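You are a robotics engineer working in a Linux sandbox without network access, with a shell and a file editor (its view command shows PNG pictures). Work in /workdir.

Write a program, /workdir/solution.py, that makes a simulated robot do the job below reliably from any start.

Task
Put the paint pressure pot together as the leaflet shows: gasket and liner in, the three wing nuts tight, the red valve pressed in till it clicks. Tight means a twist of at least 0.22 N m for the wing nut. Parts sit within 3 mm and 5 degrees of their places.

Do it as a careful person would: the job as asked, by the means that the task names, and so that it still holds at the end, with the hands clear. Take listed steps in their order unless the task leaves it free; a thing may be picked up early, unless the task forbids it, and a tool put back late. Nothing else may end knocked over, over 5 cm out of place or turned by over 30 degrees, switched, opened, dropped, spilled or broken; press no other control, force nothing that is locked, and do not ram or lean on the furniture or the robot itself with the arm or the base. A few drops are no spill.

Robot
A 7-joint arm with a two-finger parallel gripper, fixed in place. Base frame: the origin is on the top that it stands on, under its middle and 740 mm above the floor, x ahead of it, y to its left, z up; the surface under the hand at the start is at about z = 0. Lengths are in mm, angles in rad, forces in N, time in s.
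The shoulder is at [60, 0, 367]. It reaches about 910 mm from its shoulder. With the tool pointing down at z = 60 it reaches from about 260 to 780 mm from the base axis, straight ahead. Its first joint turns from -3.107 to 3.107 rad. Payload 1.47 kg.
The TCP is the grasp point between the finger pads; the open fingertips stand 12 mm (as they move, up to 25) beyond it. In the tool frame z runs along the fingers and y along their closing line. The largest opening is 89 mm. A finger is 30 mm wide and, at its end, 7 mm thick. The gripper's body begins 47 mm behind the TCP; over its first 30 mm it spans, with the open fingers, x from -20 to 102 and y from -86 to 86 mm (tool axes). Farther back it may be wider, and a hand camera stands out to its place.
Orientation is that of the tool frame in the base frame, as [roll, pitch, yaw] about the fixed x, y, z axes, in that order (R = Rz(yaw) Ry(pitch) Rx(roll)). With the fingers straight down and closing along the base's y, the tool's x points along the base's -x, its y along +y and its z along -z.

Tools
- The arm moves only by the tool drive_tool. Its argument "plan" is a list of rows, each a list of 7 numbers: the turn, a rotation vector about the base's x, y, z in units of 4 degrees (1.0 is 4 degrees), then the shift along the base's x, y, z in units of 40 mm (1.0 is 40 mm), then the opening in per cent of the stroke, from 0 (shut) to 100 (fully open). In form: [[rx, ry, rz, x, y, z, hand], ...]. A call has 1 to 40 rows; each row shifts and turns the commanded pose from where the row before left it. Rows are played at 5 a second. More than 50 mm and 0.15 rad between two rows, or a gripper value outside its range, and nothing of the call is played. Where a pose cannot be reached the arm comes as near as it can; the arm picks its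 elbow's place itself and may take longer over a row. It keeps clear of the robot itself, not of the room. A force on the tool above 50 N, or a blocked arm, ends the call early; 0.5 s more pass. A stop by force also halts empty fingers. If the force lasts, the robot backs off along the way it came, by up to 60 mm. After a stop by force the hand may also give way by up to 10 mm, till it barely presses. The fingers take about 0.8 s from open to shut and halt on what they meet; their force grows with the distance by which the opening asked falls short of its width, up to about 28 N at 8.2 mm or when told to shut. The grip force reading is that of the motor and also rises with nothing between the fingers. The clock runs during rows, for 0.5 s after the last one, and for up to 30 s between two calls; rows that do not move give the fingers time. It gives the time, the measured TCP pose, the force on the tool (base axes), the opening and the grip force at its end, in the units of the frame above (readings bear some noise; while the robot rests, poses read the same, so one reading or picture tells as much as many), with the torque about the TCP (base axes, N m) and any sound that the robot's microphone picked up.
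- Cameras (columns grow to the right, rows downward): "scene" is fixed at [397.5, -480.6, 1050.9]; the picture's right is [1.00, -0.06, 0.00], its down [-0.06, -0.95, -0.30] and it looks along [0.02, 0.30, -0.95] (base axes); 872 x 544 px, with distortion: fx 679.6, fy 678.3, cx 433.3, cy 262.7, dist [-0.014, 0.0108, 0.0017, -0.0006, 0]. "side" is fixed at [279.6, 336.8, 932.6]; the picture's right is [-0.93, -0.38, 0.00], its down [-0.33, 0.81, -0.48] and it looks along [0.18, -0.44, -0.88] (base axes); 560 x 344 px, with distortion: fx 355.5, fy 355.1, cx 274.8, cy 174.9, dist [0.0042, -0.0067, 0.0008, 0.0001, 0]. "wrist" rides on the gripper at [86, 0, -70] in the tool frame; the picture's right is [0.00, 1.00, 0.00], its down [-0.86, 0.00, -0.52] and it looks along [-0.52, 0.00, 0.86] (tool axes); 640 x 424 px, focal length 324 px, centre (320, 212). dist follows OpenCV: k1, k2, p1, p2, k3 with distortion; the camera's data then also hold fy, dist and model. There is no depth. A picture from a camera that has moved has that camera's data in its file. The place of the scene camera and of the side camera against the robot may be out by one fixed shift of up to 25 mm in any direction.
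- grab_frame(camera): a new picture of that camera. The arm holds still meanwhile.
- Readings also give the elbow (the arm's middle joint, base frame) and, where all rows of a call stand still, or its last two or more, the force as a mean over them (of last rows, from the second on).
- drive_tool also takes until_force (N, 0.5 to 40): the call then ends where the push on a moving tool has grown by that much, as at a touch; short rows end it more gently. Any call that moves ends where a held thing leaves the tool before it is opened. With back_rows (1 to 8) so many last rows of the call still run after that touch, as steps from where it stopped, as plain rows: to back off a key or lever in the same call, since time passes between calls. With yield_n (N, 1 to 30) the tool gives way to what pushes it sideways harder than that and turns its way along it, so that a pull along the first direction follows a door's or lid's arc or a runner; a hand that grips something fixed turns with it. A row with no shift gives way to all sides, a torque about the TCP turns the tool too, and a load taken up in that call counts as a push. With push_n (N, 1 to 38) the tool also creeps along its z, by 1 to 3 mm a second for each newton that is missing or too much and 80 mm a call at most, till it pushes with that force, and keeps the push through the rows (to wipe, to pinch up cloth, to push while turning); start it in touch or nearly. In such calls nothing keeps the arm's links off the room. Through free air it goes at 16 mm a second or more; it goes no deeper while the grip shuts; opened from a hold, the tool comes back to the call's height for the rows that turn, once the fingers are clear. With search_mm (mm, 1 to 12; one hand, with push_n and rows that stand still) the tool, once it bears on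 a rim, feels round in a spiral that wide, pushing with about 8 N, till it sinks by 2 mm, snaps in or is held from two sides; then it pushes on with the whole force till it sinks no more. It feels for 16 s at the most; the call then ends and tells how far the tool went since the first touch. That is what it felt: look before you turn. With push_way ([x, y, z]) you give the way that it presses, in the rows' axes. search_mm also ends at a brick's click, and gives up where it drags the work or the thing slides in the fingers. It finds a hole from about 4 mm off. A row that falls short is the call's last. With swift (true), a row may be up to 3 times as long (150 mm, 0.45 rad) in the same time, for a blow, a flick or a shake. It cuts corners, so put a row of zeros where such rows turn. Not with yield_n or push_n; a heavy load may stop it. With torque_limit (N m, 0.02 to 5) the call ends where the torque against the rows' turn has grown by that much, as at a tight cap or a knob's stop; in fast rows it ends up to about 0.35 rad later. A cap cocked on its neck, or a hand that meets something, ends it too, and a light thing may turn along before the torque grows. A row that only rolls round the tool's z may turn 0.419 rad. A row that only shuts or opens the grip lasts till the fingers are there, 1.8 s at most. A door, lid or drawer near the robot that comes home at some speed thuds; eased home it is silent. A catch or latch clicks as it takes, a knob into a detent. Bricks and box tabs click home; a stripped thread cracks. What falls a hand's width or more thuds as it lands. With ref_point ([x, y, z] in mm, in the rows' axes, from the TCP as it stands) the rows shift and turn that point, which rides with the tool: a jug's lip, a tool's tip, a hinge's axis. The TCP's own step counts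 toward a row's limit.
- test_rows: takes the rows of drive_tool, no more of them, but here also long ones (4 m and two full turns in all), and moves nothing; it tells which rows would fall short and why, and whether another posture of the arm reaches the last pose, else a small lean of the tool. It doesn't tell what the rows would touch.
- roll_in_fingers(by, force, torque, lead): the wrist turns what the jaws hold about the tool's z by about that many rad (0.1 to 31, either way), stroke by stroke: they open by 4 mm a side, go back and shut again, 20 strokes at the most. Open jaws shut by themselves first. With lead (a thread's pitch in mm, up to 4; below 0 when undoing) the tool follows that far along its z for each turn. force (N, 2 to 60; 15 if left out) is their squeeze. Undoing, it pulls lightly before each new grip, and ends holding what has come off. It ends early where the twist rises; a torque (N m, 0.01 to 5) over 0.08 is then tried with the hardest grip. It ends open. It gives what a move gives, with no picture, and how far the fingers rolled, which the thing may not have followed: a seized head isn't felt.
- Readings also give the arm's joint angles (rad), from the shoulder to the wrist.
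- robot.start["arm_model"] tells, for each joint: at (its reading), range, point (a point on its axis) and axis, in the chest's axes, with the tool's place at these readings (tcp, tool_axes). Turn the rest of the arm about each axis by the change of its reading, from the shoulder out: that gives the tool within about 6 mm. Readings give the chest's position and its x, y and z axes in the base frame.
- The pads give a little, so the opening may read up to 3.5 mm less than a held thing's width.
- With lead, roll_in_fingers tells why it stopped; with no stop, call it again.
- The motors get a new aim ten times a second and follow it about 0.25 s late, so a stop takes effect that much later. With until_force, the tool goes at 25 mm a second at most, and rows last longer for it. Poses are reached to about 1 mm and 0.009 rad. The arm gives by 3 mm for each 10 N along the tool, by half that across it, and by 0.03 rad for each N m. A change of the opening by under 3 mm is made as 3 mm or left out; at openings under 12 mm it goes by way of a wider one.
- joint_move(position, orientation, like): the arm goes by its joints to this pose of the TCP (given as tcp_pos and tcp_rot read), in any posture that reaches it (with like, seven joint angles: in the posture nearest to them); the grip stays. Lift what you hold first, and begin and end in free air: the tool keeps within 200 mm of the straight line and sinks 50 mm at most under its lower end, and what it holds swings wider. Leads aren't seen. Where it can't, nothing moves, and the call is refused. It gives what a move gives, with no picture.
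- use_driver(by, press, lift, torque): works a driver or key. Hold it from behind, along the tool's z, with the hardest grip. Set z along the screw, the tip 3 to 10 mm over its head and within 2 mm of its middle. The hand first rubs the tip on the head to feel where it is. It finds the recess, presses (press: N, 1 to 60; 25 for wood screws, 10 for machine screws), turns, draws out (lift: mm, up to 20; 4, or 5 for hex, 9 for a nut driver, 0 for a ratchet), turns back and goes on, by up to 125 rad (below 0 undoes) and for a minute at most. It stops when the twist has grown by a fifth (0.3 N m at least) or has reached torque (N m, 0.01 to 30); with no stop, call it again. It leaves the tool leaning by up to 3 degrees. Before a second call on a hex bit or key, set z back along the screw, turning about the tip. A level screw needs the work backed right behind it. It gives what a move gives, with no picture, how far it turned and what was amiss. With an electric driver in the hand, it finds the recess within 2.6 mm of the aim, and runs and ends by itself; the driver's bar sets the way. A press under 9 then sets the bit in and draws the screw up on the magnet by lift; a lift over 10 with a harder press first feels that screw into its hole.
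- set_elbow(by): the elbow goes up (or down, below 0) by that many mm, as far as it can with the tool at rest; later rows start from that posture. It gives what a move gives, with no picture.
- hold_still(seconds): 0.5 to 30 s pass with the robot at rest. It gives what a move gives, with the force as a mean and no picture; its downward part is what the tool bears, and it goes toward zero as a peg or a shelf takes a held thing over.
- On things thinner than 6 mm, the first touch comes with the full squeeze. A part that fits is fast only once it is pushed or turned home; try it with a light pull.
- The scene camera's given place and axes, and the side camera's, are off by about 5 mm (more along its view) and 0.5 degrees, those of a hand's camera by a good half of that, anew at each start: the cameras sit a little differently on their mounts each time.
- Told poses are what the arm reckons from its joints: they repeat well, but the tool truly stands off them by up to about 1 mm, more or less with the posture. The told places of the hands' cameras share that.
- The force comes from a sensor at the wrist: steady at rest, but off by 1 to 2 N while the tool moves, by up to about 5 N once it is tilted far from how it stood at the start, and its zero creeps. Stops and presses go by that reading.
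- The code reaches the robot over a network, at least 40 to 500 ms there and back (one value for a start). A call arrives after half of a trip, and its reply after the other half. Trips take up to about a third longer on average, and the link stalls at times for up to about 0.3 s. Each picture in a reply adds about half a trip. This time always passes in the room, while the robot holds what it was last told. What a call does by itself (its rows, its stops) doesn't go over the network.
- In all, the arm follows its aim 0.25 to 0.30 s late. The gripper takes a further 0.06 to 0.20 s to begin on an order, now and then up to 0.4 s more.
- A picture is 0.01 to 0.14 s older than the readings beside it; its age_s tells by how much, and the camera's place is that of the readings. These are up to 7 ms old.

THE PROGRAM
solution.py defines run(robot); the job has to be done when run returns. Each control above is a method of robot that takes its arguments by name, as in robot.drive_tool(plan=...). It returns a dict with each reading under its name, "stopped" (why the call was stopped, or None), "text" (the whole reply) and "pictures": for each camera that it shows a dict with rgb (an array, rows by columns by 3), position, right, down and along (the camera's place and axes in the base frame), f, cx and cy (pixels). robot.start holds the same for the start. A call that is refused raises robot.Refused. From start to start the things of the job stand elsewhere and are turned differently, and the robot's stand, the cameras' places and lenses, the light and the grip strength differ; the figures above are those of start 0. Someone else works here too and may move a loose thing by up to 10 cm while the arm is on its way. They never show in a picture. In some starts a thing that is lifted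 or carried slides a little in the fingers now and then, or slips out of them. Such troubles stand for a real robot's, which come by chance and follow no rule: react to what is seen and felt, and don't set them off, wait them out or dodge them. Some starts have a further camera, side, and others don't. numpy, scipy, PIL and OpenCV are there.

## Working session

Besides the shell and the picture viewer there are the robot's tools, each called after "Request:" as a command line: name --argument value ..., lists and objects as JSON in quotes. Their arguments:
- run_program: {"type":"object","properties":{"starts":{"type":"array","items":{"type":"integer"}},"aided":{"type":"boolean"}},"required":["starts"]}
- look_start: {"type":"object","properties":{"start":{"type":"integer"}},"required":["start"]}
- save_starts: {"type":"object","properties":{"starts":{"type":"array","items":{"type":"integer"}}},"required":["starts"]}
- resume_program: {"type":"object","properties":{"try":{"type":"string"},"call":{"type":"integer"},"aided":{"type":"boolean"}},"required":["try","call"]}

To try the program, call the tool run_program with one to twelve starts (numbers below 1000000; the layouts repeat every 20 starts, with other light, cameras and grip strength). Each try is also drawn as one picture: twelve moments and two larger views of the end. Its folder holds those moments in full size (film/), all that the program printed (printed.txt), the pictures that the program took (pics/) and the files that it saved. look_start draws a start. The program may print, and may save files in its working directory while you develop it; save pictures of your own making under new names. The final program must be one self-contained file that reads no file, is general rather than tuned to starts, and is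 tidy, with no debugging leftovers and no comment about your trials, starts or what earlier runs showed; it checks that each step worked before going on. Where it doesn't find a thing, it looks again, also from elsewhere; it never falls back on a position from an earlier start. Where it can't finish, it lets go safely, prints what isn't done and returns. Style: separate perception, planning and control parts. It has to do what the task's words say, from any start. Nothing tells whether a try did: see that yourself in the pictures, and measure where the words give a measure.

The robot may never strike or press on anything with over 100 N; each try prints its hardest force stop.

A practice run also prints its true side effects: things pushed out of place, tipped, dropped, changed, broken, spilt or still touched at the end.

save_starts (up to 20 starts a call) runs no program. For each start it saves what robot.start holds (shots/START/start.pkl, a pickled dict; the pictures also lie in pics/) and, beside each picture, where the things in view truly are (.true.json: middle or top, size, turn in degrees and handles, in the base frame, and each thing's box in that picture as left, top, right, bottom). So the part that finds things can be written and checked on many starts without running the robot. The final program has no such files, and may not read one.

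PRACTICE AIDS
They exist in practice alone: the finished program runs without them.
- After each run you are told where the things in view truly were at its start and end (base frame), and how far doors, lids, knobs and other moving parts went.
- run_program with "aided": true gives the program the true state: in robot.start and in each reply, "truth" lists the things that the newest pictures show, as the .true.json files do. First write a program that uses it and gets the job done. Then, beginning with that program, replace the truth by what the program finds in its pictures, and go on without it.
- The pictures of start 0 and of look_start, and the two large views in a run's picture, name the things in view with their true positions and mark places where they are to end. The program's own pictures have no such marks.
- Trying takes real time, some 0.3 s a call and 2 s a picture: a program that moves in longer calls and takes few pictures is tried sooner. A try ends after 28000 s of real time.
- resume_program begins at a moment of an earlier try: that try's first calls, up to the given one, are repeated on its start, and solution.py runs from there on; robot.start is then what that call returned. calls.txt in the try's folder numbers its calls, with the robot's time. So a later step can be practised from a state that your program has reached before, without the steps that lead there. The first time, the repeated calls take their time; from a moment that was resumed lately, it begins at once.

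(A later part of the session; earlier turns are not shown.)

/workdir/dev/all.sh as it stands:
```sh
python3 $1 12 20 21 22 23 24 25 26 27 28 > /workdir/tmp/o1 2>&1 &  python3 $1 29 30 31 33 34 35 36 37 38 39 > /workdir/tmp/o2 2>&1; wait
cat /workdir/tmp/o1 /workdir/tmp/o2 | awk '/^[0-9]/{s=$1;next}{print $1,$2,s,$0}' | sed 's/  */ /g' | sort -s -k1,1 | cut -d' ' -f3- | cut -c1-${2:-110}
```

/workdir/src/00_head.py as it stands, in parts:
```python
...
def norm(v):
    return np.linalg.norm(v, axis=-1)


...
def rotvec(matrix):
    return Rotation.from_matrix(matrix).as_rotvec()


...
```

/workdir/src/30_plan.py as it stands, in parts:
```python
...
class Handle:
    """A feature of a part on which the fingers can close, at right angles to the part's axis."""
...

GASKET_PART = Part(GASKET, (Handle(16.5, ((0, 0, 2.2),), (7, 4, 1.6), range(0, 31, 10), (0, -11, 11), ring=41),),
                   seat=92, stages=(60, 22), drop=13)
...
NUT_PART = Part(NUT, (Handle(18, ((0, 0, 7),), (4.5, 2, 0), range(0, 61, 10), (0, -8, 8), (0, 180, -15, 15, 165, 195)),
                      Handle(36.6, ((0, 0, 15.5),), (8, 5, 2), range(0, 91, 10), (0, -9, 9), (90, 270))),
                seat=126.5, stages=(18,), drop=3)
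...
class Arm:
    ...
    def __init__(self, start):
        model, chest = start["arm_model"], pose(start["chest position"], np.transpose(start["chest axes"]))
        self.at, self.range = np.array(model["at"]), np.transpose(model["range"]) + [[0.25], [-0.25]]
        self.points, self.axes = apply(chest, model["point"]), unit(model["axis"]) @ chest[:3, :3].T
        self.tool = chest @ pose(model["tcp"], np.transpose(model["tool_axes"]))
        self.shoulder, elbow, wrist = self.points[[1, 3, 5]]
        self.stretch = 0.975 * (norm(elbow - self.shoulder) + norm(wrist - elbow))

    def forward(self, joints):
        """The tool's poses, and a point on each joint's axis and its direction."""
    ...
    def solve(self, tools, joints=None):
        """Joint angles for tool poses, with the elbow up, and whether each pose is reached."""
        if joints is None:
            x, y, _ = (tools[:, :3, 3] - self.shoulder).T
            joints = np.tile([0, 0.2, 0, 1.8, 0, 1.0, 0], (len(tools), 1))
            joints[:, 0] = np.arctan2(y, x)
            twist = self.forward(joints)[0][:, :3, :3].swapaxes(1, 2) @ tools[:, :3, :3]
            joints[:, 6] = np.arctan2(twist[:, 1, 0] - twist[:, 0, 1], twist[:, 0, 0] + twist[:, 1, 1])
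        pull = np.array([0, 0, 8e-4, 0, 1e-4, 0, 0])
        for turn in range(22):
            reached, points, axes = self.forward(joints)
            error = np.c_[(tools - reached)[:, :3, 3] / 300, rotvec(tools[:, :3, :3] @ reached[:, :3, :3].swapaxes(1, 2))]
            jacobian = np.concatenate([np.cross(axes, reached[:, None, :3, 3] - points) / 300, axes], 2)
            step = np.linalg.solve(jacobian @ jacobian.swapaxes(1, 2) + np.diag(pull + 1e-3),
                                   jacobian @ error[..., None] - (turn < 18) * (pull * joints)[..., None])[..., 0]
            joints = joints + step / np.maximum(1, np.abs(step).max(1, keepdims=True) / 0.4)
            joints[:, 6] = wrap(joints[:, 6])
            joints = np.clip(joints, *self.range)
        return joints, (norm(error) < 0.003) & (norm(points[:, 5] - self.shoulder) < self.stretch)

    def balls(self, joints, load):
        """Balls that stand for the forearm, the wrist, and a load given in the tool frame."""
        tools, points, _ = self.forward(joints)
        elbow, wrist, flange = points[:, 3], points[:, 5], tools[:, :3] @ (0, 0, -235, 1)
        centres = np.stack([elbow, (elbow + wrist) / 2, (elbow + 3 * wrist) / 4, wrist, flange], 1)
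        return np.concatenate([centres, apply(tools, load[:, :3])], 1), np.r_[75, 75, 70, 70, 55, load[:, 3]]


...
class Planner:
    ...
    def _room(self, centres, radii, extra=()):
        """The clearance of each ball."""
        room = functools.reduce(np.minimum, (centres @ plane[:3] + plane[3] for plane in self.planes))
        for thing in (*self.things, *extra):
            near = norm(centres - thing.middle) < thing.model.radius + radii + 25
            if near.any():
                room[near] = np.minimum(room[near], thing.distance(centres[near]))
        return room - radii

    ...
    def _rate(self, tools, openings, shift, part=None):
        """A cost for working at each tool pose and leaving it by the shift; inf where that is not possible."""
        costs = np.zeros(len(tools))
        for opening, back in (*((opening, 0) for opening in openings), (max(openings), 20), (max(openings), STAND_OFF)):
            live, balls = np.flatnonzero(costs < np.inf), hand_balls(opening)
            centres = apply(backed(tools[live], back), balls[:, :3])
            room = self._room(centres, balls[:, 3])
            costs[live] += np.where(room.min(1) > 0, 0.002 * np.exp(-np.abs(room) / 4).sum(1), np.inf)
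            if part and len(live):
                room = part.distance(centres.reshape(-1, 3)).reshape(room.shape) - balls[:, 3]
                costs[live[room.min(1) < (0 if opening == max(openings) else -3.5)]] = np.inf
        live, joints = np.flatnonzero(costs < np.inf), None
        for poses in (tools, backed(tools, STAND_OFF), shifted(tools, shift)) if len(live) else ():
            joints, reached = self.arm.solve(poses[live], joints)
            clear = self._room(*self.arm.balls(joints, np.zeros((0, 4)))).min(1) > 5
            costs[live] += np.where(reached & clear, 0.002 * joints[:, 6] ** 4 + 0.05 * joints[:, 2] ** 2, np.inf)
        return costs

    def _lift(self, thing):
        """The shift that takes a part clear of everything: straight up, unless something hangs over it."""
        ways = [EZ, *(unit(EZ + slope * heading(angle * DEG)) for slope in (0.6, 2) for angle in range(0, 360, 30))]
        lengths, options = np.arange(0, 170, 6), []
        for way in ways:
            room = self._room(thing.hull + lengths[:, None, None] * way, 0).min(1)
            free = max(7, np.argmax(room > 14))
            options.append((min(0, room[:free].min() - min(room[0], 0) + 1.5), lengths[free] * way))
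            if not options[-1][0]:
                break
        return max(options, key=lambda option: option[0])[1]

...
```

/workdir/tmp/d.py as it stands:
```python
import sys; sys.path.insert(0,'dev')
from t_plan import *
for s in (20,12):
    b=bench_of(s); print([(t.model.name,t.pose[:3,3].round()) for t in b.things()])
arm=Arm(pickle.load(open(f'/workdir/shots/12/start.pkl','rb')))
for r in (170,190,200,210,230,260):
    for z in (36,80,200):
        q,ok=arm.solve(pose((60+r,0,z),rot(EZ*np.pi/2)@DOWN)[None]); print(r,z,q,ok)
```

```bash
cd /workdir && python3 - <<'E'
p='src/30_plan.py'; s=open(p).read()
old=s[s.index("        pull = np.array([0, 0, 8e-4"):s.index("    def balls(self")]
new='''            joints[:, 4] = np.copysign(0.3, joints[:, 6])
        pull = np.array([0, 0, 8e-4, 0, 1e-4, 0, 0])
        for turn in range(24):
            reached, points, axes = self.forward(joints)
            error = np.c_[(tools - reached)[:, :3, 3] / 300, rotvec(tools[:, :3, :3] @ reached[:, :3, :3].swapaxes(1, 2))]
            jacobian = np.concatenate([np.cross(axes, reached[:, None, :3, 3] - points) / 300, axes], 2)
            excess = joints - np.clip(joints, *self.range)
            step = np.linalg.solve(jacobian @ jacobian.swapaxes(1, 2) + np.eye(7) * (pull + 1e-3 + 0.1 * (excess != 0))[:, None],
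                                   jacobian @ error[..., None] - (turn < 20) * (pull * joints + 0.1 * excess)[..., None])[..., 0]
            joints = joints + step / np.maximum(1, np.abs(step).max(1, keepdims=True) / 0.4)
        return joints, (norm(error) < 0.003) & (norm(excess) < 0.05) & (norm(points[:, 5] - self.shoulder) < self.stretch)

'''
s=s.replace(old,new)
s=s.replace("[[0.25], [-0.25]]","[[0.18], [-0.18]]")
s=s.replace("Handle(16.5, ((0, 0, 2.2),), (7, 4, 1.6), range(0, 31, 10), (0, -11, 11), ring=41)","Handle(17.5, ((0, 0, 2.2),), (7, 4, 1.6), range(0, 31, 10), (0, -11, 11), ring=39.3)")
s=s.replace("else -3.5)]]","else -2.4)]]")
s=s.replace("room > 14","room > 30").replace("+ radii + 25","+ radii + 32")
s=s.replace("""                      Handle(36.6,""","""                      Handle(3.5, ((0, 0, 18), (14, 0, 17), (-14, 0, 17)), (4, 2.5), range(0, 61, 10), (0, -8, 8), (0, 180)),
                      Handle(36.6,""")
open(p,'w').write(s)
E
python3 tmp/d.py | tail -18; sh dev/all.sh dev/t_plan.py 150 | cut -c1-130
```

```text
170 36 [[-1.1   1.12  1.13  2.99  1.2  -1.06  0.32]] [ True]
170 80 [[ 0.12 -0.06  0.3   3.18  1.12  0.02  0.87]] [False]
170 200 [[-0.95 -1.85  1.09  3.08  1.11  1.88  0.68]] [False]
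190 36 [[-0.68  0.52  0.92  3.01  1.13 -0.45  0.65]] [ True]
190 80 [[-0.88 -0.16  1.28  3.11  1.13  0.17  0.85]] [False]
190 200 [[-0.9  -1.54  1.05  3.04  1.05  1.59  0.76]] [False]
200 36 [[-0.52  0.42  0.77  3.01  1.03 -0.33  0.76]] [ True]
200 80 [[-0.64 -0.1   0.93  3.12  0.8   0.11  1.07]] [False]
200 200 [[-0.6  -1.09  0.77  3.07  0.74  1.15  1.03]] [False]
210 36 [[-0.38  0.36  0.61  3.    0.91 -0.26  0.88]] [ True]
210 80 [[-0.27 -0.07  0.39  3.13  0.33  0.08  1.36]] [False]
210 200 [[-0.19 -0.84  0.26  3.08  0.24  0.9   1.4 ]] [False]
230 36 [[-0.12  0.3   0.25  3.    0.46 -0.16  1.24]] [ True]
230 80 [[-0.   -0.02  0.    3.07 -0.    0.09  1.57]] [False]
230 200 [[-0.01 -0.7   0.01  3.03  0.01  0.82  1.57]] [ True]
260 36 [[-0.    0.3   0.02  2.93  0.05 -0.09  1.53]] [ True]
260 80 [[-0.    0.04 -0.    2.98 -0.    0.12  1.57]] [ True]
260 200 [[-0.   -0.54  0.    2.93  0.    0.75  1.57]] [ True]
12 gasket vp [15. 15. 15.] 0.3s 0.5s w18 cost 0.34 lean 10/10 tipz -4.7 j7 0.1/-0.0 j3 0.1/-0.0 lift [ 0. 0. 42.]
20 gasket vp [0. 0. 0.] 0.4s 0.7s w18 cost 0.29 lean 0/0 tipz -4.8 j7 1.5/0.6 j3 -0.0/-0.0 lift [ 0. 0. 42.]
21 gasket vp [30. 15. 15.] 0.4s 0.8s w18 cost 0.83 lean 20/20 tipz -1.6 j7 0.1/-0.0 j3 0.0/-0.0 lift [ 0. 0. 114.]
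22 gasket vp [15. 0. 0.] 0.4s 0.6s w18 cost 0.28 lean 0/0 tipz -4.8 j7 1.4/-0.1 j3 -0.0/0.0 lift [ 0. 0. 108.]
23 gasket vp [ 0. 0. 15.] 0.4s 0.6s w18 cost 0.27 lean 0/0 tipz -4.8 j7 -1.1/-0.2 j3 -0.0/0.0 lift [ 0. 0. 42.]
24 gasket vp [30. 15. 15.] 0.3s 0.5s w18 cost 0.34 lean 10/10 tipz -4.7 j7 0.0/0.4 j3 0.1/0.0 lift [ 0. 0. 114.]
25 gasket vp [ 0. 15. 15.] 0.4s 0.7s w18 cost 0.28 lean 0/0 tipz -4.8 j7 1.4/0.6 j3 0.0/-0.0 lift [ 0. 0. 42.]
26 gasket vp [15. 15. 15.] 0.4s 0.5s w18 cost 0.34 lean 10/10 tipz -4.7 j7 0.1/-0.6 j3 0.1/-0.0 lift [ 0. 0. 42.]
27 gasket vp [15. 15. 0.] 0.5s 0.6s w18 cost 0.30 lean 0/0 tipz -4.8 j7 -1.5/0.5 j3 -0.0/-0.0 lift [ 0. 0. 114.]
28 gasket vp [30. 15. 15.] 0.4s 0.4s w18 cost 0.61 lean 10/10 tipz -4.7 j7 2.9/1.2 j3 -0.4/0.0 lift [ 0. 0. 114.]
29 gasket vp [ 0. 0. 15.] 0.4s 0.7s w18 cost 0.28 lean 0/0 tipz -4.8 j7 -1.3/-0.7 j3 -0.0/0.0 lift [ 0. 0. 42.]
30 gasket vp [15. 0. 15.] 0.3s 0.8s w18 cost 0.27 lean 0/0 tipz -4.8 j7 1.0/0.1 j3 0.0/-0.0 lift [ 0. 0. 42.]
31 gasket vp [0. 0. 0.] 0.3s 0.5s w18 cost 0.29 lean 0/0 tipz -4.8 j7 -1.4/-0.7 j3 0.0/0.0 lift [ 0. 0. 42.]
33 gasket vp [15. 0. 15.] 0.4s 0.5s w18 cost 0.30 lean 0/0 tipz -4.8 j7 1.5/0.4 j3 0.0/-0.0 lift [ 0. 0. 42.]
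34 gasket vp [ 0. 15. 15.] 0.3s 0.7s w18 cost 0.29 lean 0/0 tipz -4.8 j7 1.5/0.3 j3 0.0/-0.0 lift [ 0. 0. 114.]
35 gasket vp [15. 0. 15.] 0.4s 0.7s w18 cost 0.26 lean 0/0 tipz -4.8 j7 -0.5/0.1 j3 -0.0/0.0 lift [ 0. 0. 114.]
36 gasket vp [15. 15. 15.] 0.4s 0.6s w18 cost 0.34 lean 10/10 tipz -4.7 j7 0.1/-0.1 j3 0.1/-0.0 lift [ 0. 0. 42.]
37 gasket vp [15. 15. 15.] 0.4s 0.6s w18 cost 0.34 lean 10/10 tipz -4.7 j7 0.1/0.1 j3 0.1/0.0 lift [ 0. 0. 108.]
38 gasket vp [15. 15. 15.] 0.3s 0.5s w18 cost 0.34 lean 10/10 tipz -4.7 j7 -0.2/-0.4 j3 -0.0/-0.0 lift [ 0. 0. 42.]
39 gasket vp [15. 15. 15.] 0.3s 1.4s w18 cost 0.83 lean 20/20 tipz -1.6 j7 -0.1/0.4 j3 -0.0/0.0 lift [ 0. 0. 42.]
12 lid vp [0. 0. 0.] 0.4s 0.5s NONE
12 lid MAT 1.6s w7 cost 2.71 lean 60/68 tipz -19.0 j7 0.4/2.3 j3 0.1/-0.1 lift [ 0. 0. 42.] [ 356.85 -365.45 40.03]
12 lid vp [0. 0. 0.] 0.4s 2.5s w26 cost 0.75 lean 28/30 tipz 31.9 j7 0.3/1.4 j3 0.1/1.3 lift [ 0. 0. 42.]
20 lid vp [15. 0. 0.] 0.3s 1.4s w26 cost 0.00 lean 0/0 tipz 27.0 j7 0.2/-0.3 j3 -0.0/0.0 lift [ 0. 0. 84.]
21 lid vp [0. 0. 0.] 0.3s 1.0s w26 cost 0.00 lean 0/0 tipz 27.0 j7 0.1/-0.1 j3 -0.0/-0.0 lift [ 0. 0. 96.]
22 lid vp [ 0. 15. 0.] 0.3s 1.3s w26 cost 0.07 lean 10/10 tipz 27.2 j7 -0.2/0.2 j3 0.0/-0.0 lift [ 0. 0. 84.]
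23 lid vp [0. 0. 0.] 0.3s 1.4s w26 cost 0.01 lean 4/0 tipz 27.0 j7 0.3/-0.1 j3 -0.0/0.0 lift [ 0. 0. 96.]
24 lid vp [15. 15. 15.] 0.3s 1.3s w26 cost 0.07 lean 10/10 tipz 27.2 j7 0.4/-0.5 j3 -0.0/0.0 lift [ 0. 0. 84.]
25 lid vp [ 0. 0. 15.] 0.3s 1.0s w26 cost 0.01 lean 0/0 tipz 27.0 j7 0.4/-0.3 j3 -0.0/0.0 lift [ 0. 0. 78.]
26 lid vp [15. 0. 0.] 0.3s 1.3s w26 cost 0.00 lean 0/0 tipz 27.0 j7 0.2/-0.1 j3 -0.0/0.0 lift [ 0. 0. 78.]
27 lid vp [15. 15. 15.] 0.3s 3.0s w26 cost 2.45 lean 42/70 tipz 41.8 j7 0.4/-2.7 j3 -0.1/0.1 lift [ 0. 0. 102.]
28 lid vp [0. 0. 0.] 0.4s 1.3s w26 cost 0.01 lean 0/0 tipz 27.0 j7 -0.5/0.4 j3 0.0/0.0 lift [ 0. 0. 78.]
29 lid vp [0. 0. 0.] 0.3s 1.3s w26 cost 0.01 lean 0/0 tipz 27.0 j7 -0.3/0.5 j3 0.0/-0.0 lift [ 0. 0. 78.]
30 lid vp [ 0. 0. 15.] 0.3s 1.2s w26 cost 0.00 lean 0/0 tipz 27.0 j7 -0.4/0.3 j3 0.0/-0.0 lift [ 0. 0. 78.]
31 lid vp [15. 15. 0.] 0.2s 1.2s w26 cost 0.07 lean 10/10 tipz 27.2 j7 -0.4/0.6 j3 0.0/-0.0 lift [ 0. 0. 78.]
33 lid vp [ 0. 15. 0.] 0.3s 1.3s w26 cost 0.07 lean 10/10 tipz 27.2 j7 0.4/-0.6 j3 -0.0/0.0 lift [ 0. 0. 84.]
34 lid vp [0. 0. 0.] 0.5s 1.2s w26 cost 0.01 lean 0/0 tipz 27.0 j7 -0.5/0.5 j3 0.0/0.0 lift [ 0. 0. 84.]
35 lid vp [0. 0. 0.] 0.4s 1.2s w26 cost 0.59 lean 37/20 tipz 27.8 j7 -0.8/-1.8 j3 -0.0/-0.0 lift [ 0. 0. 78.]
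36 lid vp [0. 0. 0.] 0.3s 1.3s w26 cost 0.01 lean 0/0 tipz 27.0 j7 -0.5/0.5 j3 0.0/0.0 lift [ 0. 0. 96.]
37 lid vp [0. 0. 0.] 0.4s 1.4s w26 cost 0.01 lean 0/0 tipz 27.0 j7 -0.6/0.3 j3 0.0/-0.0 lift [ 0. 0. 78.]
38 lid vp [0. 0. 0.] 0.4s 1.3s w26 cost 0.01 lean 0/0 tipz 27.0 j7 -0.5/0.3 j3 0.0/0.0 lift [ 0. 0. 78.]
39 lid vp [0. 0. 0.] 0.3s 1.3s w26 cost 0.01 lean 1/0 tipz 27.0 j7 0.0/-0.3 j3 -0.0/0.0 lift [ 0. 0. 96.]
12 liner vp [ 0. 0. 15.] 0.3s 1.5s w58 cost 0.04 lean 0/0 tipz 73.0 j7 0.1/-0.4 j3 -0.0/0.0 lift [ 0. 0. 42.]
20 liner vp [0. 0. 0.] 0.4s 1.8s w58 cost 0.04 lean 0/0 tipz 73.0 j7 -0.1/0.2 j3 -0.0/-0.0 lift [ 0. 0. 42.]
21 liner vp [0. 0. 0.] 0.2s 1.0s w58 cost 0.04 lean 0/0 tipz 73.0 j7 -0.1/-0.4 j3 -0.0/0.0 lift [ 0. 0. 42.]
22 liner vp [0. 0. 0.] 0.4s 1.6s w58 cost 0.04 lean 0/0 tipz 73.0 j7 -0.0/0.4 j3 0.0/-0.0 lift [ 0. 0. 42.]
23 liner vp [0. 0. 0.] 0.4s 0.4s NONE
23 liner MAT 2.8s w58 cost 1.31 lean 36/45 tipz 57.1 j7 -0.4/0.1 j3 -0.1/0.0 lift [ 0. 0. 42.] [247.38 450.81 29.02]
23 liner vp [0. 0. 0.] 0.4s 3.3s w58 cost 2.25 lean 15/75 tipz 80.4 j7 0.1/2.8 j3 0.0/-0.1 lift [ 0. 0. 42.]
24 liner vp [0. 0. 0.] 0.4s 1.7s w58 cost 0.04 lean 0/0 tipz 73.0 j7 -0.1/0.2 j3 -0.0/-0.0 lift [ 0. 0. 42.]
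25 liner vp [0. 0. 0.] 0.4s 1.6s w58 cost 0.04 lean 0/0 tipz 73.0 j7 0.0/0.2 j3 -0.0/-0.0 lift [ 0. 0. 42.]
26 liner vp [0. 0. 0.] 0.3s 1.7s w58 cost 0.04 lean 0/0 tipz 73.0 j7 0.1/-0.3 j3 0.0/0.0 lift [ 0. 0. 42.]
27 liner vp [0. 0. 0.] 0.4s 1.6s w58 cost 0.04 lean 0/0 tipz 73.0 j7 -0.0/0.0 j3 0.0/-0.0 lift [ 0. 0. 42.]
28 liner vp [0. 0. 0.] 0.4s 0.4s NONE
28 liner MAT 2.8s w58 cost 1.29 lean 34/45 tipz 57.1 j7 0.2/-0.1 j3 -0.0/0.0 lift [ 0. 0. 42.] [ 332.62 -349.19 29.05]
28 liner vp [0. 0. 0.] 0.4s 4.0s w58 cost 1.46 lean 30/60 tipz 78.0 j7 0.2/0.1 j3 -0.0/0.0 lift [ 0. 0. 42.]
29 liner vp [0. 0. 0.] 0.4s 1.7s w58 cost 0.04 lean 0/0 tipz 73.0 j7 -0.0/-0.3 j3 0.0/0.0 lift [ 0. 0. 42.]
30 liner vp [0. 0. 0.] 0.4s 1.6s w58 cost 0.04 lean 0/0 tipz 73.0 j7 -0.1/-0.5 j3 0.0/0.0 lift [ 0. 0. 42.]
31 liner vp [0. 0. 0.] 0.2s 1.3s w58 cost 0.04 lean 0/0 tipz 73.0 j7 0.1/-0.3 j3 0.0/0.0 lift [ 0. 0. 42.]
33 liner vp [0. 0. 0.] 0.4s 1.8s w58 cost 0.04 lean 0/0 tipz 73.0 j7 0.0/0.1 j3 -0.0/-0.0 lift [ 0. 0. 42.]
34 liner vp [0. 0. 0.] 0.4s 1.8s w58 cost 0.08 lean 12/0 tipz 73.0 j7 0.0/-0.1 j3 0.0/0.0 lift [ 0. 0. 42.]
35 liner vp [15. 0. 0.] 0.4s 1.7s w58 cost 0.04 lean 0/0 tipz 73.0 j7 -0.1/0.5 j3 0.0/0.0 lift [ 0. 0. 42.]
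36 liner vp [0. 0. 0.] 0.4s 0.4s NONE
36 liner MAT 2.6s w58 cost 1.31 lean 36/45 tipz 57.1 j7 0.2/0.1 j3 -0.0/0.0 lift [ 0. 0. 42.] [ 297.38 -350.81 29. ]
36 liner vp [0. 0. 0.] 0.4s 3.8s w58 cost 1.79 lean 30/60 tipz 78.0 j7 0.0/-2.9 j3 0.0/0.0 lift [ 0. 0. 42.]
37 liner vp [0. 0. 0.] 0.4s 1.9s w58 cost 0.04 lean 0/0 tipz 73.0 j7 -0.1/-0.2 j3 0.0/0.0 lift [ 0. 0. 42.]
38 liner vp [15. 15. 15.] 0.4s 1.8s w58 cost 0.17 lean 15/15 tipz 73.3 j7 -0.2/-0.1 j3 -0.0/-0.0 lift [ 0. 0. 42.]
39 liner vp [0. 0. 0.] 0.4s 1.7s w58 cost 0.04 lean 0/0 tipz 73.0 j7 -0.0/0.0 j3 0.0/-0.0 lift [ 0. 0. 42.]
12 nut vp [ 0. 0. 15.] 0.3s 1.5s w18 cost 0.20 lean 0/0 tipz 2.5 j7 -0.3/-0.0 j3 0.0/-0.0 lift [ 0. 0. 42.]
12 nut vp [0. 0. 0.] 0.3s 0.5s w18 cost 3.94 lean 60/60 tipz 13.9 j7 -2.8/2.7 j3 0.1/-0.0 lift [ 0. 0. 42.]
12 nut vp [0. 0. 0.] 0.3s 1.4s w18 cost 0.24 lean 0/0 tipz 2.5 j7 -0.6/0.3 j3 0.0/0.0 lift [ 0. 0. 42.]
20 nut vp [15. 30. 15.] 0.3s 0.9s w4 cost 1.40 lean 30/30 tipz 17.5 j7 0.3/1.9 j3 -0.0/-0.0 lift [ 0. 0. 48.]
20 nut vp [ 0. 0. 15.] 0.3s 1.4s w18 cost 0.24 lean 0/0 tipz 2.5 j7 -0.6/-0.4 j3 0.0/0.0 lift [ 0. 0. 42.]
20 nut vp [15. 15. 15.] 0.3s 1.0s w18 cost 1.18 lean 20/20 tipz 7.0 j7 -1.2/-0.2 j3 0.1/0.0 lift [ 0. 0. 42.]
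21 nut vp [15. 15. 15.] 0.3s 1.3s w18 cost 0.63 lean 10/10 tipz 4.0 j7 -1.8/0.2 j3 -1.0/-0.0 lift [ 0. 0. 42.]
21 nut vp [0. 0. 0.] 0.4s 1.6s w18 cost 0.22 lean 0/0 tipz 2.5 j7 1.3/-0.0 j3 -0.0/-0.0 lift [ 0. 0. 42.]
21 nut vp [0. 0. 0.] 0.4s 1.8s w18 cost 0.20 lean 0/0 tipz 2.5 j7 -0.8/-0.1 j3 0.0/0.0 lift [ 0. 0. 42.]
22 nut vp [15. 0. 15.] 0.4s 1.5s w18 cost 0.17 lean 0/0 tipz 2.5 j7 -0.5/-0.3 j3 0.0/0.0 lift [ 0. 0. 42.]
22 nut vp [0. 0. 0.] 0.3s 1.5s w18 cost 0.21 lean 0/0 tipz 2.5 j7 -1.2/0.2 j3 0.0/-0.0 lift [ 0. 0. 42.]
22 nut vp [15. 15. 15.] 0.3s 1.2s w18 cost 0.43 lean 10/10 tipz 4.0 j7 -0.9/0.0 j3 0.0/-0.0 lift [ 0. 0. 42.]
23 nut vp [0. 0. 0.] 0.4s 1.5s w18 cost 0.20 lean 0/0 tipz 2.5 j7 0.8/0.1 j3 -0.0/-0.0 lift [ 0. 0. 42.]
23 nut vp [15. 0. 0.] 0.3s 1.6s w18 cost 0.25 lean 0/0 tipz 2.5 j7 -1.2/0.1 j3 0.0/-0.0 lift [ 0. 0. 42.]
23 nut vp [0. 0. 0.] 0.4s 1.6s w18 cost 0.24 lean 0/0 tipz 2.5 j7 -0.5/-0.2 j3 0.0/-0.0 lift [ 0. 0. 42.]
24 nut vp [0. 0. 0.] 0.4s 1.5s w18 cost 0.20 lean 0/0 tipz 2.5 j7 -0.3/0.2 j3 0.0/-0.0 lift [ 0. 0. 42.]
24 nut vp [0. 0. 0.] 0.3s 1.6s w18 cost 0.21 lean 0/0 tipz 2.5 j7 0.9/-0.2 j3 -0.0/0.0 lift [ 0. 0. 42.]
24 nut vp [15. 15. 15.] 0.3s 1.2s w18 cost 1.17 lean 20/20 tipz 7.0 j7 -1.0/0.4 j3 0.1/-0.0 lift [ 0. 0. 42.]
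25 nut vp [0. 0. 0.] 0.3s 1.2s w18 cost 0.20 lean 0/0 tipz 2.5 j7 -0.4/-0.1 j3 0.0/0.0 lift [ 0. 0. 42.]
25 nut vp [15. 0. 0.] 0.2s 1.0s w18 cost 0.25 lean 0/0 tipz 2.5 j7 -1.2/-0.4 j3 0.0/-0.0 lift [ 0. 0. 42.]
25 nut vp [15. 0. 0.] 0.2s 1.0s w18 cost 0.24 lean 0/0 tipz 2.5 j7 -0.6/0.2 j3 0.0/-0.0 lift [ 0. 0. 42.]
26 nut vp [0. 0. 0.] 0.4s 1.5s w18 cost 0.20 lean 0/0 tipz 2.5 j7 -0.5/0.3 j3 0.0/-0.0 lift [ 0. 0. 42.]
26 nut vp [0. 0. 0.] 0.4s 1.5s w18 cost 0.24 lean 0/0 tipz 2.5 j7 0.0/-0.1 j3 -0.0/-0.0 lift [ 0. 0. 42.]
26 nut vp [15. 0. 0.] 0.3s 1.9s w18 cost 0.24 lean 0/0 tipz 2.5 j7 -0.6/0.4 j3 0.0/-0.0 lift [ 0. 0. 42.]
27 nut vp [30. 30. 15.] 0.3s 1.0s w18 cost 1.23 lean 30/30 tipz 9.3 j7 0.2/0.2 j3 -0.0/0.1 lift [ 0. 0. 42.]
27 nut vp [0. 0. 0.] 0.3s 1.5s w18 cost 0.25 lean 0/0 tipz 2.5 j7 1.3/0.0 j3 -0.0/-0.0 lift [ 0. 0. 42.]
27 nut vp [15. 0. 0.] 0.4s 1.6s w18 cost 0.25 lean 0/0 tipz 2.5 j7 -1.5/0.4 j3 0.0/-0.0 lift [ 0. 0. 42.]
28 nut vp [0. 0. 0.] 0.3s 1.6s w18 cost 0.21 lean 0/0 tipz 2.5 j7 -1.2/-0.1 j3 0.0/-0.0 lift [ 0. 0. 42.]
28 nut vp [15. 0. 15.] 0.4s 1.0s w18 cost 1.23 lean 10/10 tipz 5.6 j7 -0.3/1.9 j3 0.0/-0.2 lift [ 0. 0. 42.]
28 nut vp [0. 0. 0.] 0.4s 1.9s w18 cost 0.25 lean 0/0 tipz 2.5 j7 -0.3/0.2 j3 0.0/0.0 lift [ 0. 0. 42.]
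29 nut vp [0. 0. 0.] 0.3s 1.6s w18 cost 0.20 lean 0/0 tipz 2.5 j7 -0.6/0.1 j3 0.0/-0.0 lift [ 0. 0. 42.]
29 nut vp [0. 0. 0.] 0.4s 1.8s w18 cost 0.24 lean 0/0 tipz 2.5 j7 0.5/-0.3 j3 -0.0/0.0 lift [ 0. 0. 42.]
29 nut vp [0. 0. 0.] 0.4s 2.2s w4 cost 0.06 lean 0/0 tipz 14.0 j7 0.7/0.1 j3 -0.0/0.0 lift [ 0. 0. 42.]
30 nut vp [15. 30. 15.] 0.3s 1.1s w18 cost 1.28 lean 30/30 tipz 9.3 j7 0.3/2.1 j3 -0.1/0.0 lift [ 0. 0. 42.]
30 nut vp [15. 0. 15.] 0.3s 1.1s w18 cost 0.92 lean 20/20 tipz 7.9 j7 0.9/-0.1 j3 0.0/-0.0 lift [ 0. 0. 42.]
30 nut vp [15. 0. 0.] 0.3s 1.6s w18 cost 0.24 lean 0/0 tipz 2.5 j7 -0.6/-0.2 j3 0.0/0.0 lift [ 0. 0. 42.]
31 nut vp [15. 15. 15.] 0.3s 0.9s w18 cost 0.56 lean 20/20 tipz 5.5 j7 -0.9/0.2 j3 0.1/-0.0 lift [ 0. 0. 42.]
31 nut vp [0. 0. 0.] 0.3s 1.5s w18 cost 0.40 lean 3/10 tipz 4.0 j7 -1.2/-0.2 j3 0.0/-0.0 lift [ 0. 0. 42.]
31 nut vp [15. 15. 15.] 0.3s 1.1s w18 cost 0.94 lean 20/20 tipz 7.9 j7 1.5/0.1 j3 -0.1/-0.0 lift [ 0. 0. 42.]
33 nut vp [ 0. 0. 15.] 0.4s 1.7s w18 cost 0.20 lean 0/0 tipz 2.5 j7 -0.4/0.1 j3 0.0/-0.0 lift [ 0. 0. 42.]
33 nut vp [0. 0. 0.] 0.3s 1.4s w18 cost 0.23 lean 0/0 tipz 2.5 j7 -0.0/-0.3 j3 0.0/0.0 lift [ 0. 0. 42.]
33 nut vp [15. 15. 15.] 0.3s 1.7s w18 cost 0.94 lean 20/20 tipz 7.9 j7 0.7/-0.0 j3 -0.0/0.0 lift [ 0. 0. 42.]
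34 nut vp [0. 0. 0.] 0.3s 1.5s w18 cost 0.20 lean 0/0 tipz 2.5 j7 1.0/0.3 j3 -0.0/0.0 lift [ 0. 0. 42.]
34 nut vp [15. 0. 15.] 0.4s 0.9s w18 cost 0.40 lean 0/0 tipz 2.5 j7 -0.5/-0.1 j3 0.0/0.0 lift [ 0. 0. 42.]
34 nut vp [0. 0. 0.] 0.4s 1.5s w18 cost 0.20 lean 0/0 tipz 2.5 j7 0.4/-0.2 j3 -0.0/-0.0 lift [ 0. 0. 42.]
35 nut vp [0. 0. 0.] 0.4s 1.7s w18 cost 0.20 lean 0/0 tipz 2.5 j7 0.7/-0.2 j3 -0.0/-0.0 lift [ 0. 0. 42.]
35 nut vp [ 0. 0. 15.] 0.4s 2.4s w18 cost 0.40 lean 0/0 tipz 2.5 j7 -1.0/0.4 j3 0.0/0.0 lift [ 0. 0. 42.]
35 nut vp [0. 0. 0.] 0.4s 1.5s w18 cost 0.24 lean 0/0 tipz 2.5 j7 -0.4/-0.2 j3 0.0/-0.0 lift [ 0. 0. 42.]
36 nut vp [ 0. 15. 0.] 0.3s 0.5s NONE
36 nut MAT 1.1s NONE None
36 nut vp [0. 0. 0.] 0.5s 1.5s w18 cost 0.25 lean 0/0 tipz 2.5 j7 1.0/0.3 j3 -0.0/0.0 lift [ 0. 0. 48.]
36 nut vp [0. 0. 0.] 0.4s 1.6s w18 cost 0.24 lean 0/0 tipz 2.5 j7 0.3/-0.2 j3 -0.0/0.0 lift [ 0. 0. 42.]
37 nut vp [30. 30. 30.] 0.4s 2.5s w37 cost 1.61 lean 40/40 tipz 11.7 j7 0.8/-2.5 j3 -0.2/-0.0 lift [ 0. 0. 42.]
37 nut vp [0. 0. 0.] 0.4s 1.7s w18 cost 0.16 lean 0/0 tipz 2.5 j7 -0.0/-0.2 j3 0.0/0.0 lift [ 0. 0. 42.]
37 nut vp [0. 0. 0.] 0.3s 1.5s w18 cost 0.24 lean 0/0 tipz 2.5 j7 -0.6/0.5 j3 0.0/-0.0 lift [ 0. 0. 42.]
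38 nut vp [ 0. 0. 15.] 0.3s 1.9s w18 cost 0.20 lean 0/0 tipz 2.5 j7 0.0/0.1 j3 -0.0/0.0 lift [ 0. 0. 42.]
38 nut vp [15. 0. 15.] 0.4s 1.6s w18 cost 0.25 lean 0/0 tipz 2.5 j7 -1.0/-0.2 j3 0.0/0.0 lift [ 0. 0. 42.]
38 nut vp [0. 0. 0.] 0.4s 1.6s w18 cost 0.24 lean 0/0 tipz 2.5 j7 -1.1/0.4 j3 0.0/0.0 lift [ 0. 0. 42.]
39 nut vp [0. 0. 0.] 0.4s 1.7s w18 cost 0.21 lean 0/0 tipz 2.5 j7 -1.2/-0.4 j3 0.0/0.0 lift [ 0. 0. 42.]
39 nut vp [15. 0. 0.] 0.6s 1.5s w18 cost 0.24 lean 0/0 tipz 2.5 j7 0.6/0.0 j3 -0.0/0.0 lift [ 0. 0. 42.]
39 nut vp [0. 0. 0.] 0.3s 1.8s w4 cost 0.07 lean 0/0 tipz 14.0 j7 0.1/-0.1 j3 -0.0/0.0 lift [ 0. 0. 42.]
12 valve vp [15. 15. 15.] 0.3s 1.8s w20 cost 0.08 lean 10/10 tipz 21.1 j7 -0.2/-0.2 j3 0.0/-0.0 lift [ 0. 0. 42.]
20 valve vp [15. 0. 0.] 0.3s 1.5s w20 cost 0.02 lean 0/0 tipz 21.0 j7 0.2/-0.0 j3 -0.0/0.0 lift [ 0. 0. 42.]
21 valve vp [ 0. 0. 15.] 0.4s 1.7s w20 cost 0.01 lean 0/0 tipz 21.0 j7 -0.1/0.1 j3 0.0/0.0 lift [ 0. 0. 42.]
22 valve vp [15. 0. 15.] 0.4s 1.5s w20 cost 0.01 lean 0/0 tipz 21.0 j7 0.7/0.1 j3 -0.0/-0.0 lift [ 0. 0. 42.]
23 valve vp [0. 0. 0.] 0.4s 1.8s w20 cost 0.01 lean 0/0 tipz 21.0 j7 0.1/-0.1 j3 -0.0/0.0 lift [ 0. 0. 42.]
24 valve vp [15. 0. 0.] 0.4s 1.8s w20 cost 0.01 lean 0/0 tipz 21.0 j7 0.3/-0.1 j3 -0.0/0.0 lift [ 0. 0. 42.]
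25 valve vp [30. 30. 15.] 0.2s 2.0s w20 cost 0.58 lean 30/30 tipz 22.2 j7 -0.1/0.3 j3 0.0/0.1 lift [ 0. 0. 42.]
26 valve vp [30. 30. 15.] 0.3s 1.7s w20 cost 0.45 lean 20/20 tipz 18.8 j7 0.1/-0.3 j3 -0.0/-0.0 lift [ 0. 0. 42.]
27 valve vp [15. 0. 0.] 0.4s 1.6s w20 cost 0.01 lean 0/0 tipz 21.0 j7 0.6/0.0 j3 -0.0/-0.0 lift [ 0. 0. 42.]
28 valve vp [0. 0. 0.] 0.4s 1.9s w20 cost 0.01 lean 0/0 tipz 21.0 j7 -0.4/-0.1 j3 0.0/-0.0 lift [ 0. 0. 42.]
29 valve vp [15. 0. 0.] 0.3s 1.7s w20 cost 0.02 lean 0/0 tipz 21.0 j7 -0.8/-0.0 j3 0.0/0.0 lift [ 0. 0. 42.]
30 valve vp [0. 0. 0.] 0.4s 1.2s w20 cost 0.02 lean 0/0 tipz 21.0 j7 -0.1/0.0 j3 0.0/-0.0 lift [ 0. 0. 42.]
31 valve vp [0. 0. 0.] 0.4s 1.8s w20 cost 0.01 lean 0/0 tipz 21.0 j7 -0.2/-0.1 j3 0.0/0.0 lift [ 0. 0. 42.]
33 valve vp [15. 15. 0.] 0.4s 1.7s w20 cost 0.01 lean 0/0 tipz 21.0 j7 0.0/0.1 j3 -0.0/-0.0 lift [ 0. 0. 42.]
34 valve vp [0. 0. 0.] 0.3s 1.9s w20 cost 0.01 lean 0/0 tipz 21.0 j7 0.0/-0.1 j3 -0.0/-0.0 lift [ 0. 0. 42.]
35 valve vp [15. 0. 15.] 0.4s 1.7s w20 cost 0.01 lean 0/0 tipz 21.0 j7 0.0/-0.0 j3 -0.0/-0.0 lift [ 0. 0. 42.]
36 valve vp [0. 0. 0.] 0.4s 1.9s w20 cost 0.01 lean 0/0 tipz 21.0 j7 0.1/-0.0 j3 -0.0/-0.0 lift [ 0. 0. 42.]
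37 valve vp [0. 0. 0.] 0.4s 1.6s w20 cost 0.01 lean 0/0 tipz 21.0 j7 -0.5/0.1 j3 0.0/-0.0 lift [ 0. 0. 42.]
38 valve vp [0. 0. 0.] 0.4s 2.0s w20 cost 0.01 lean 0/0 tipz 21.0 j7 0.0/0.0 j3 -0.0/0.0 lift [ 0. 0. 42.]
39 valve vp [0. 0. 0.] 0.4s 1.8s w20 cost 0.01 lean 0/0 tipz 21.0 j7 0.1/0.0 j3 -0.0/-0.0 lift [ 0. 0. 42.]
```

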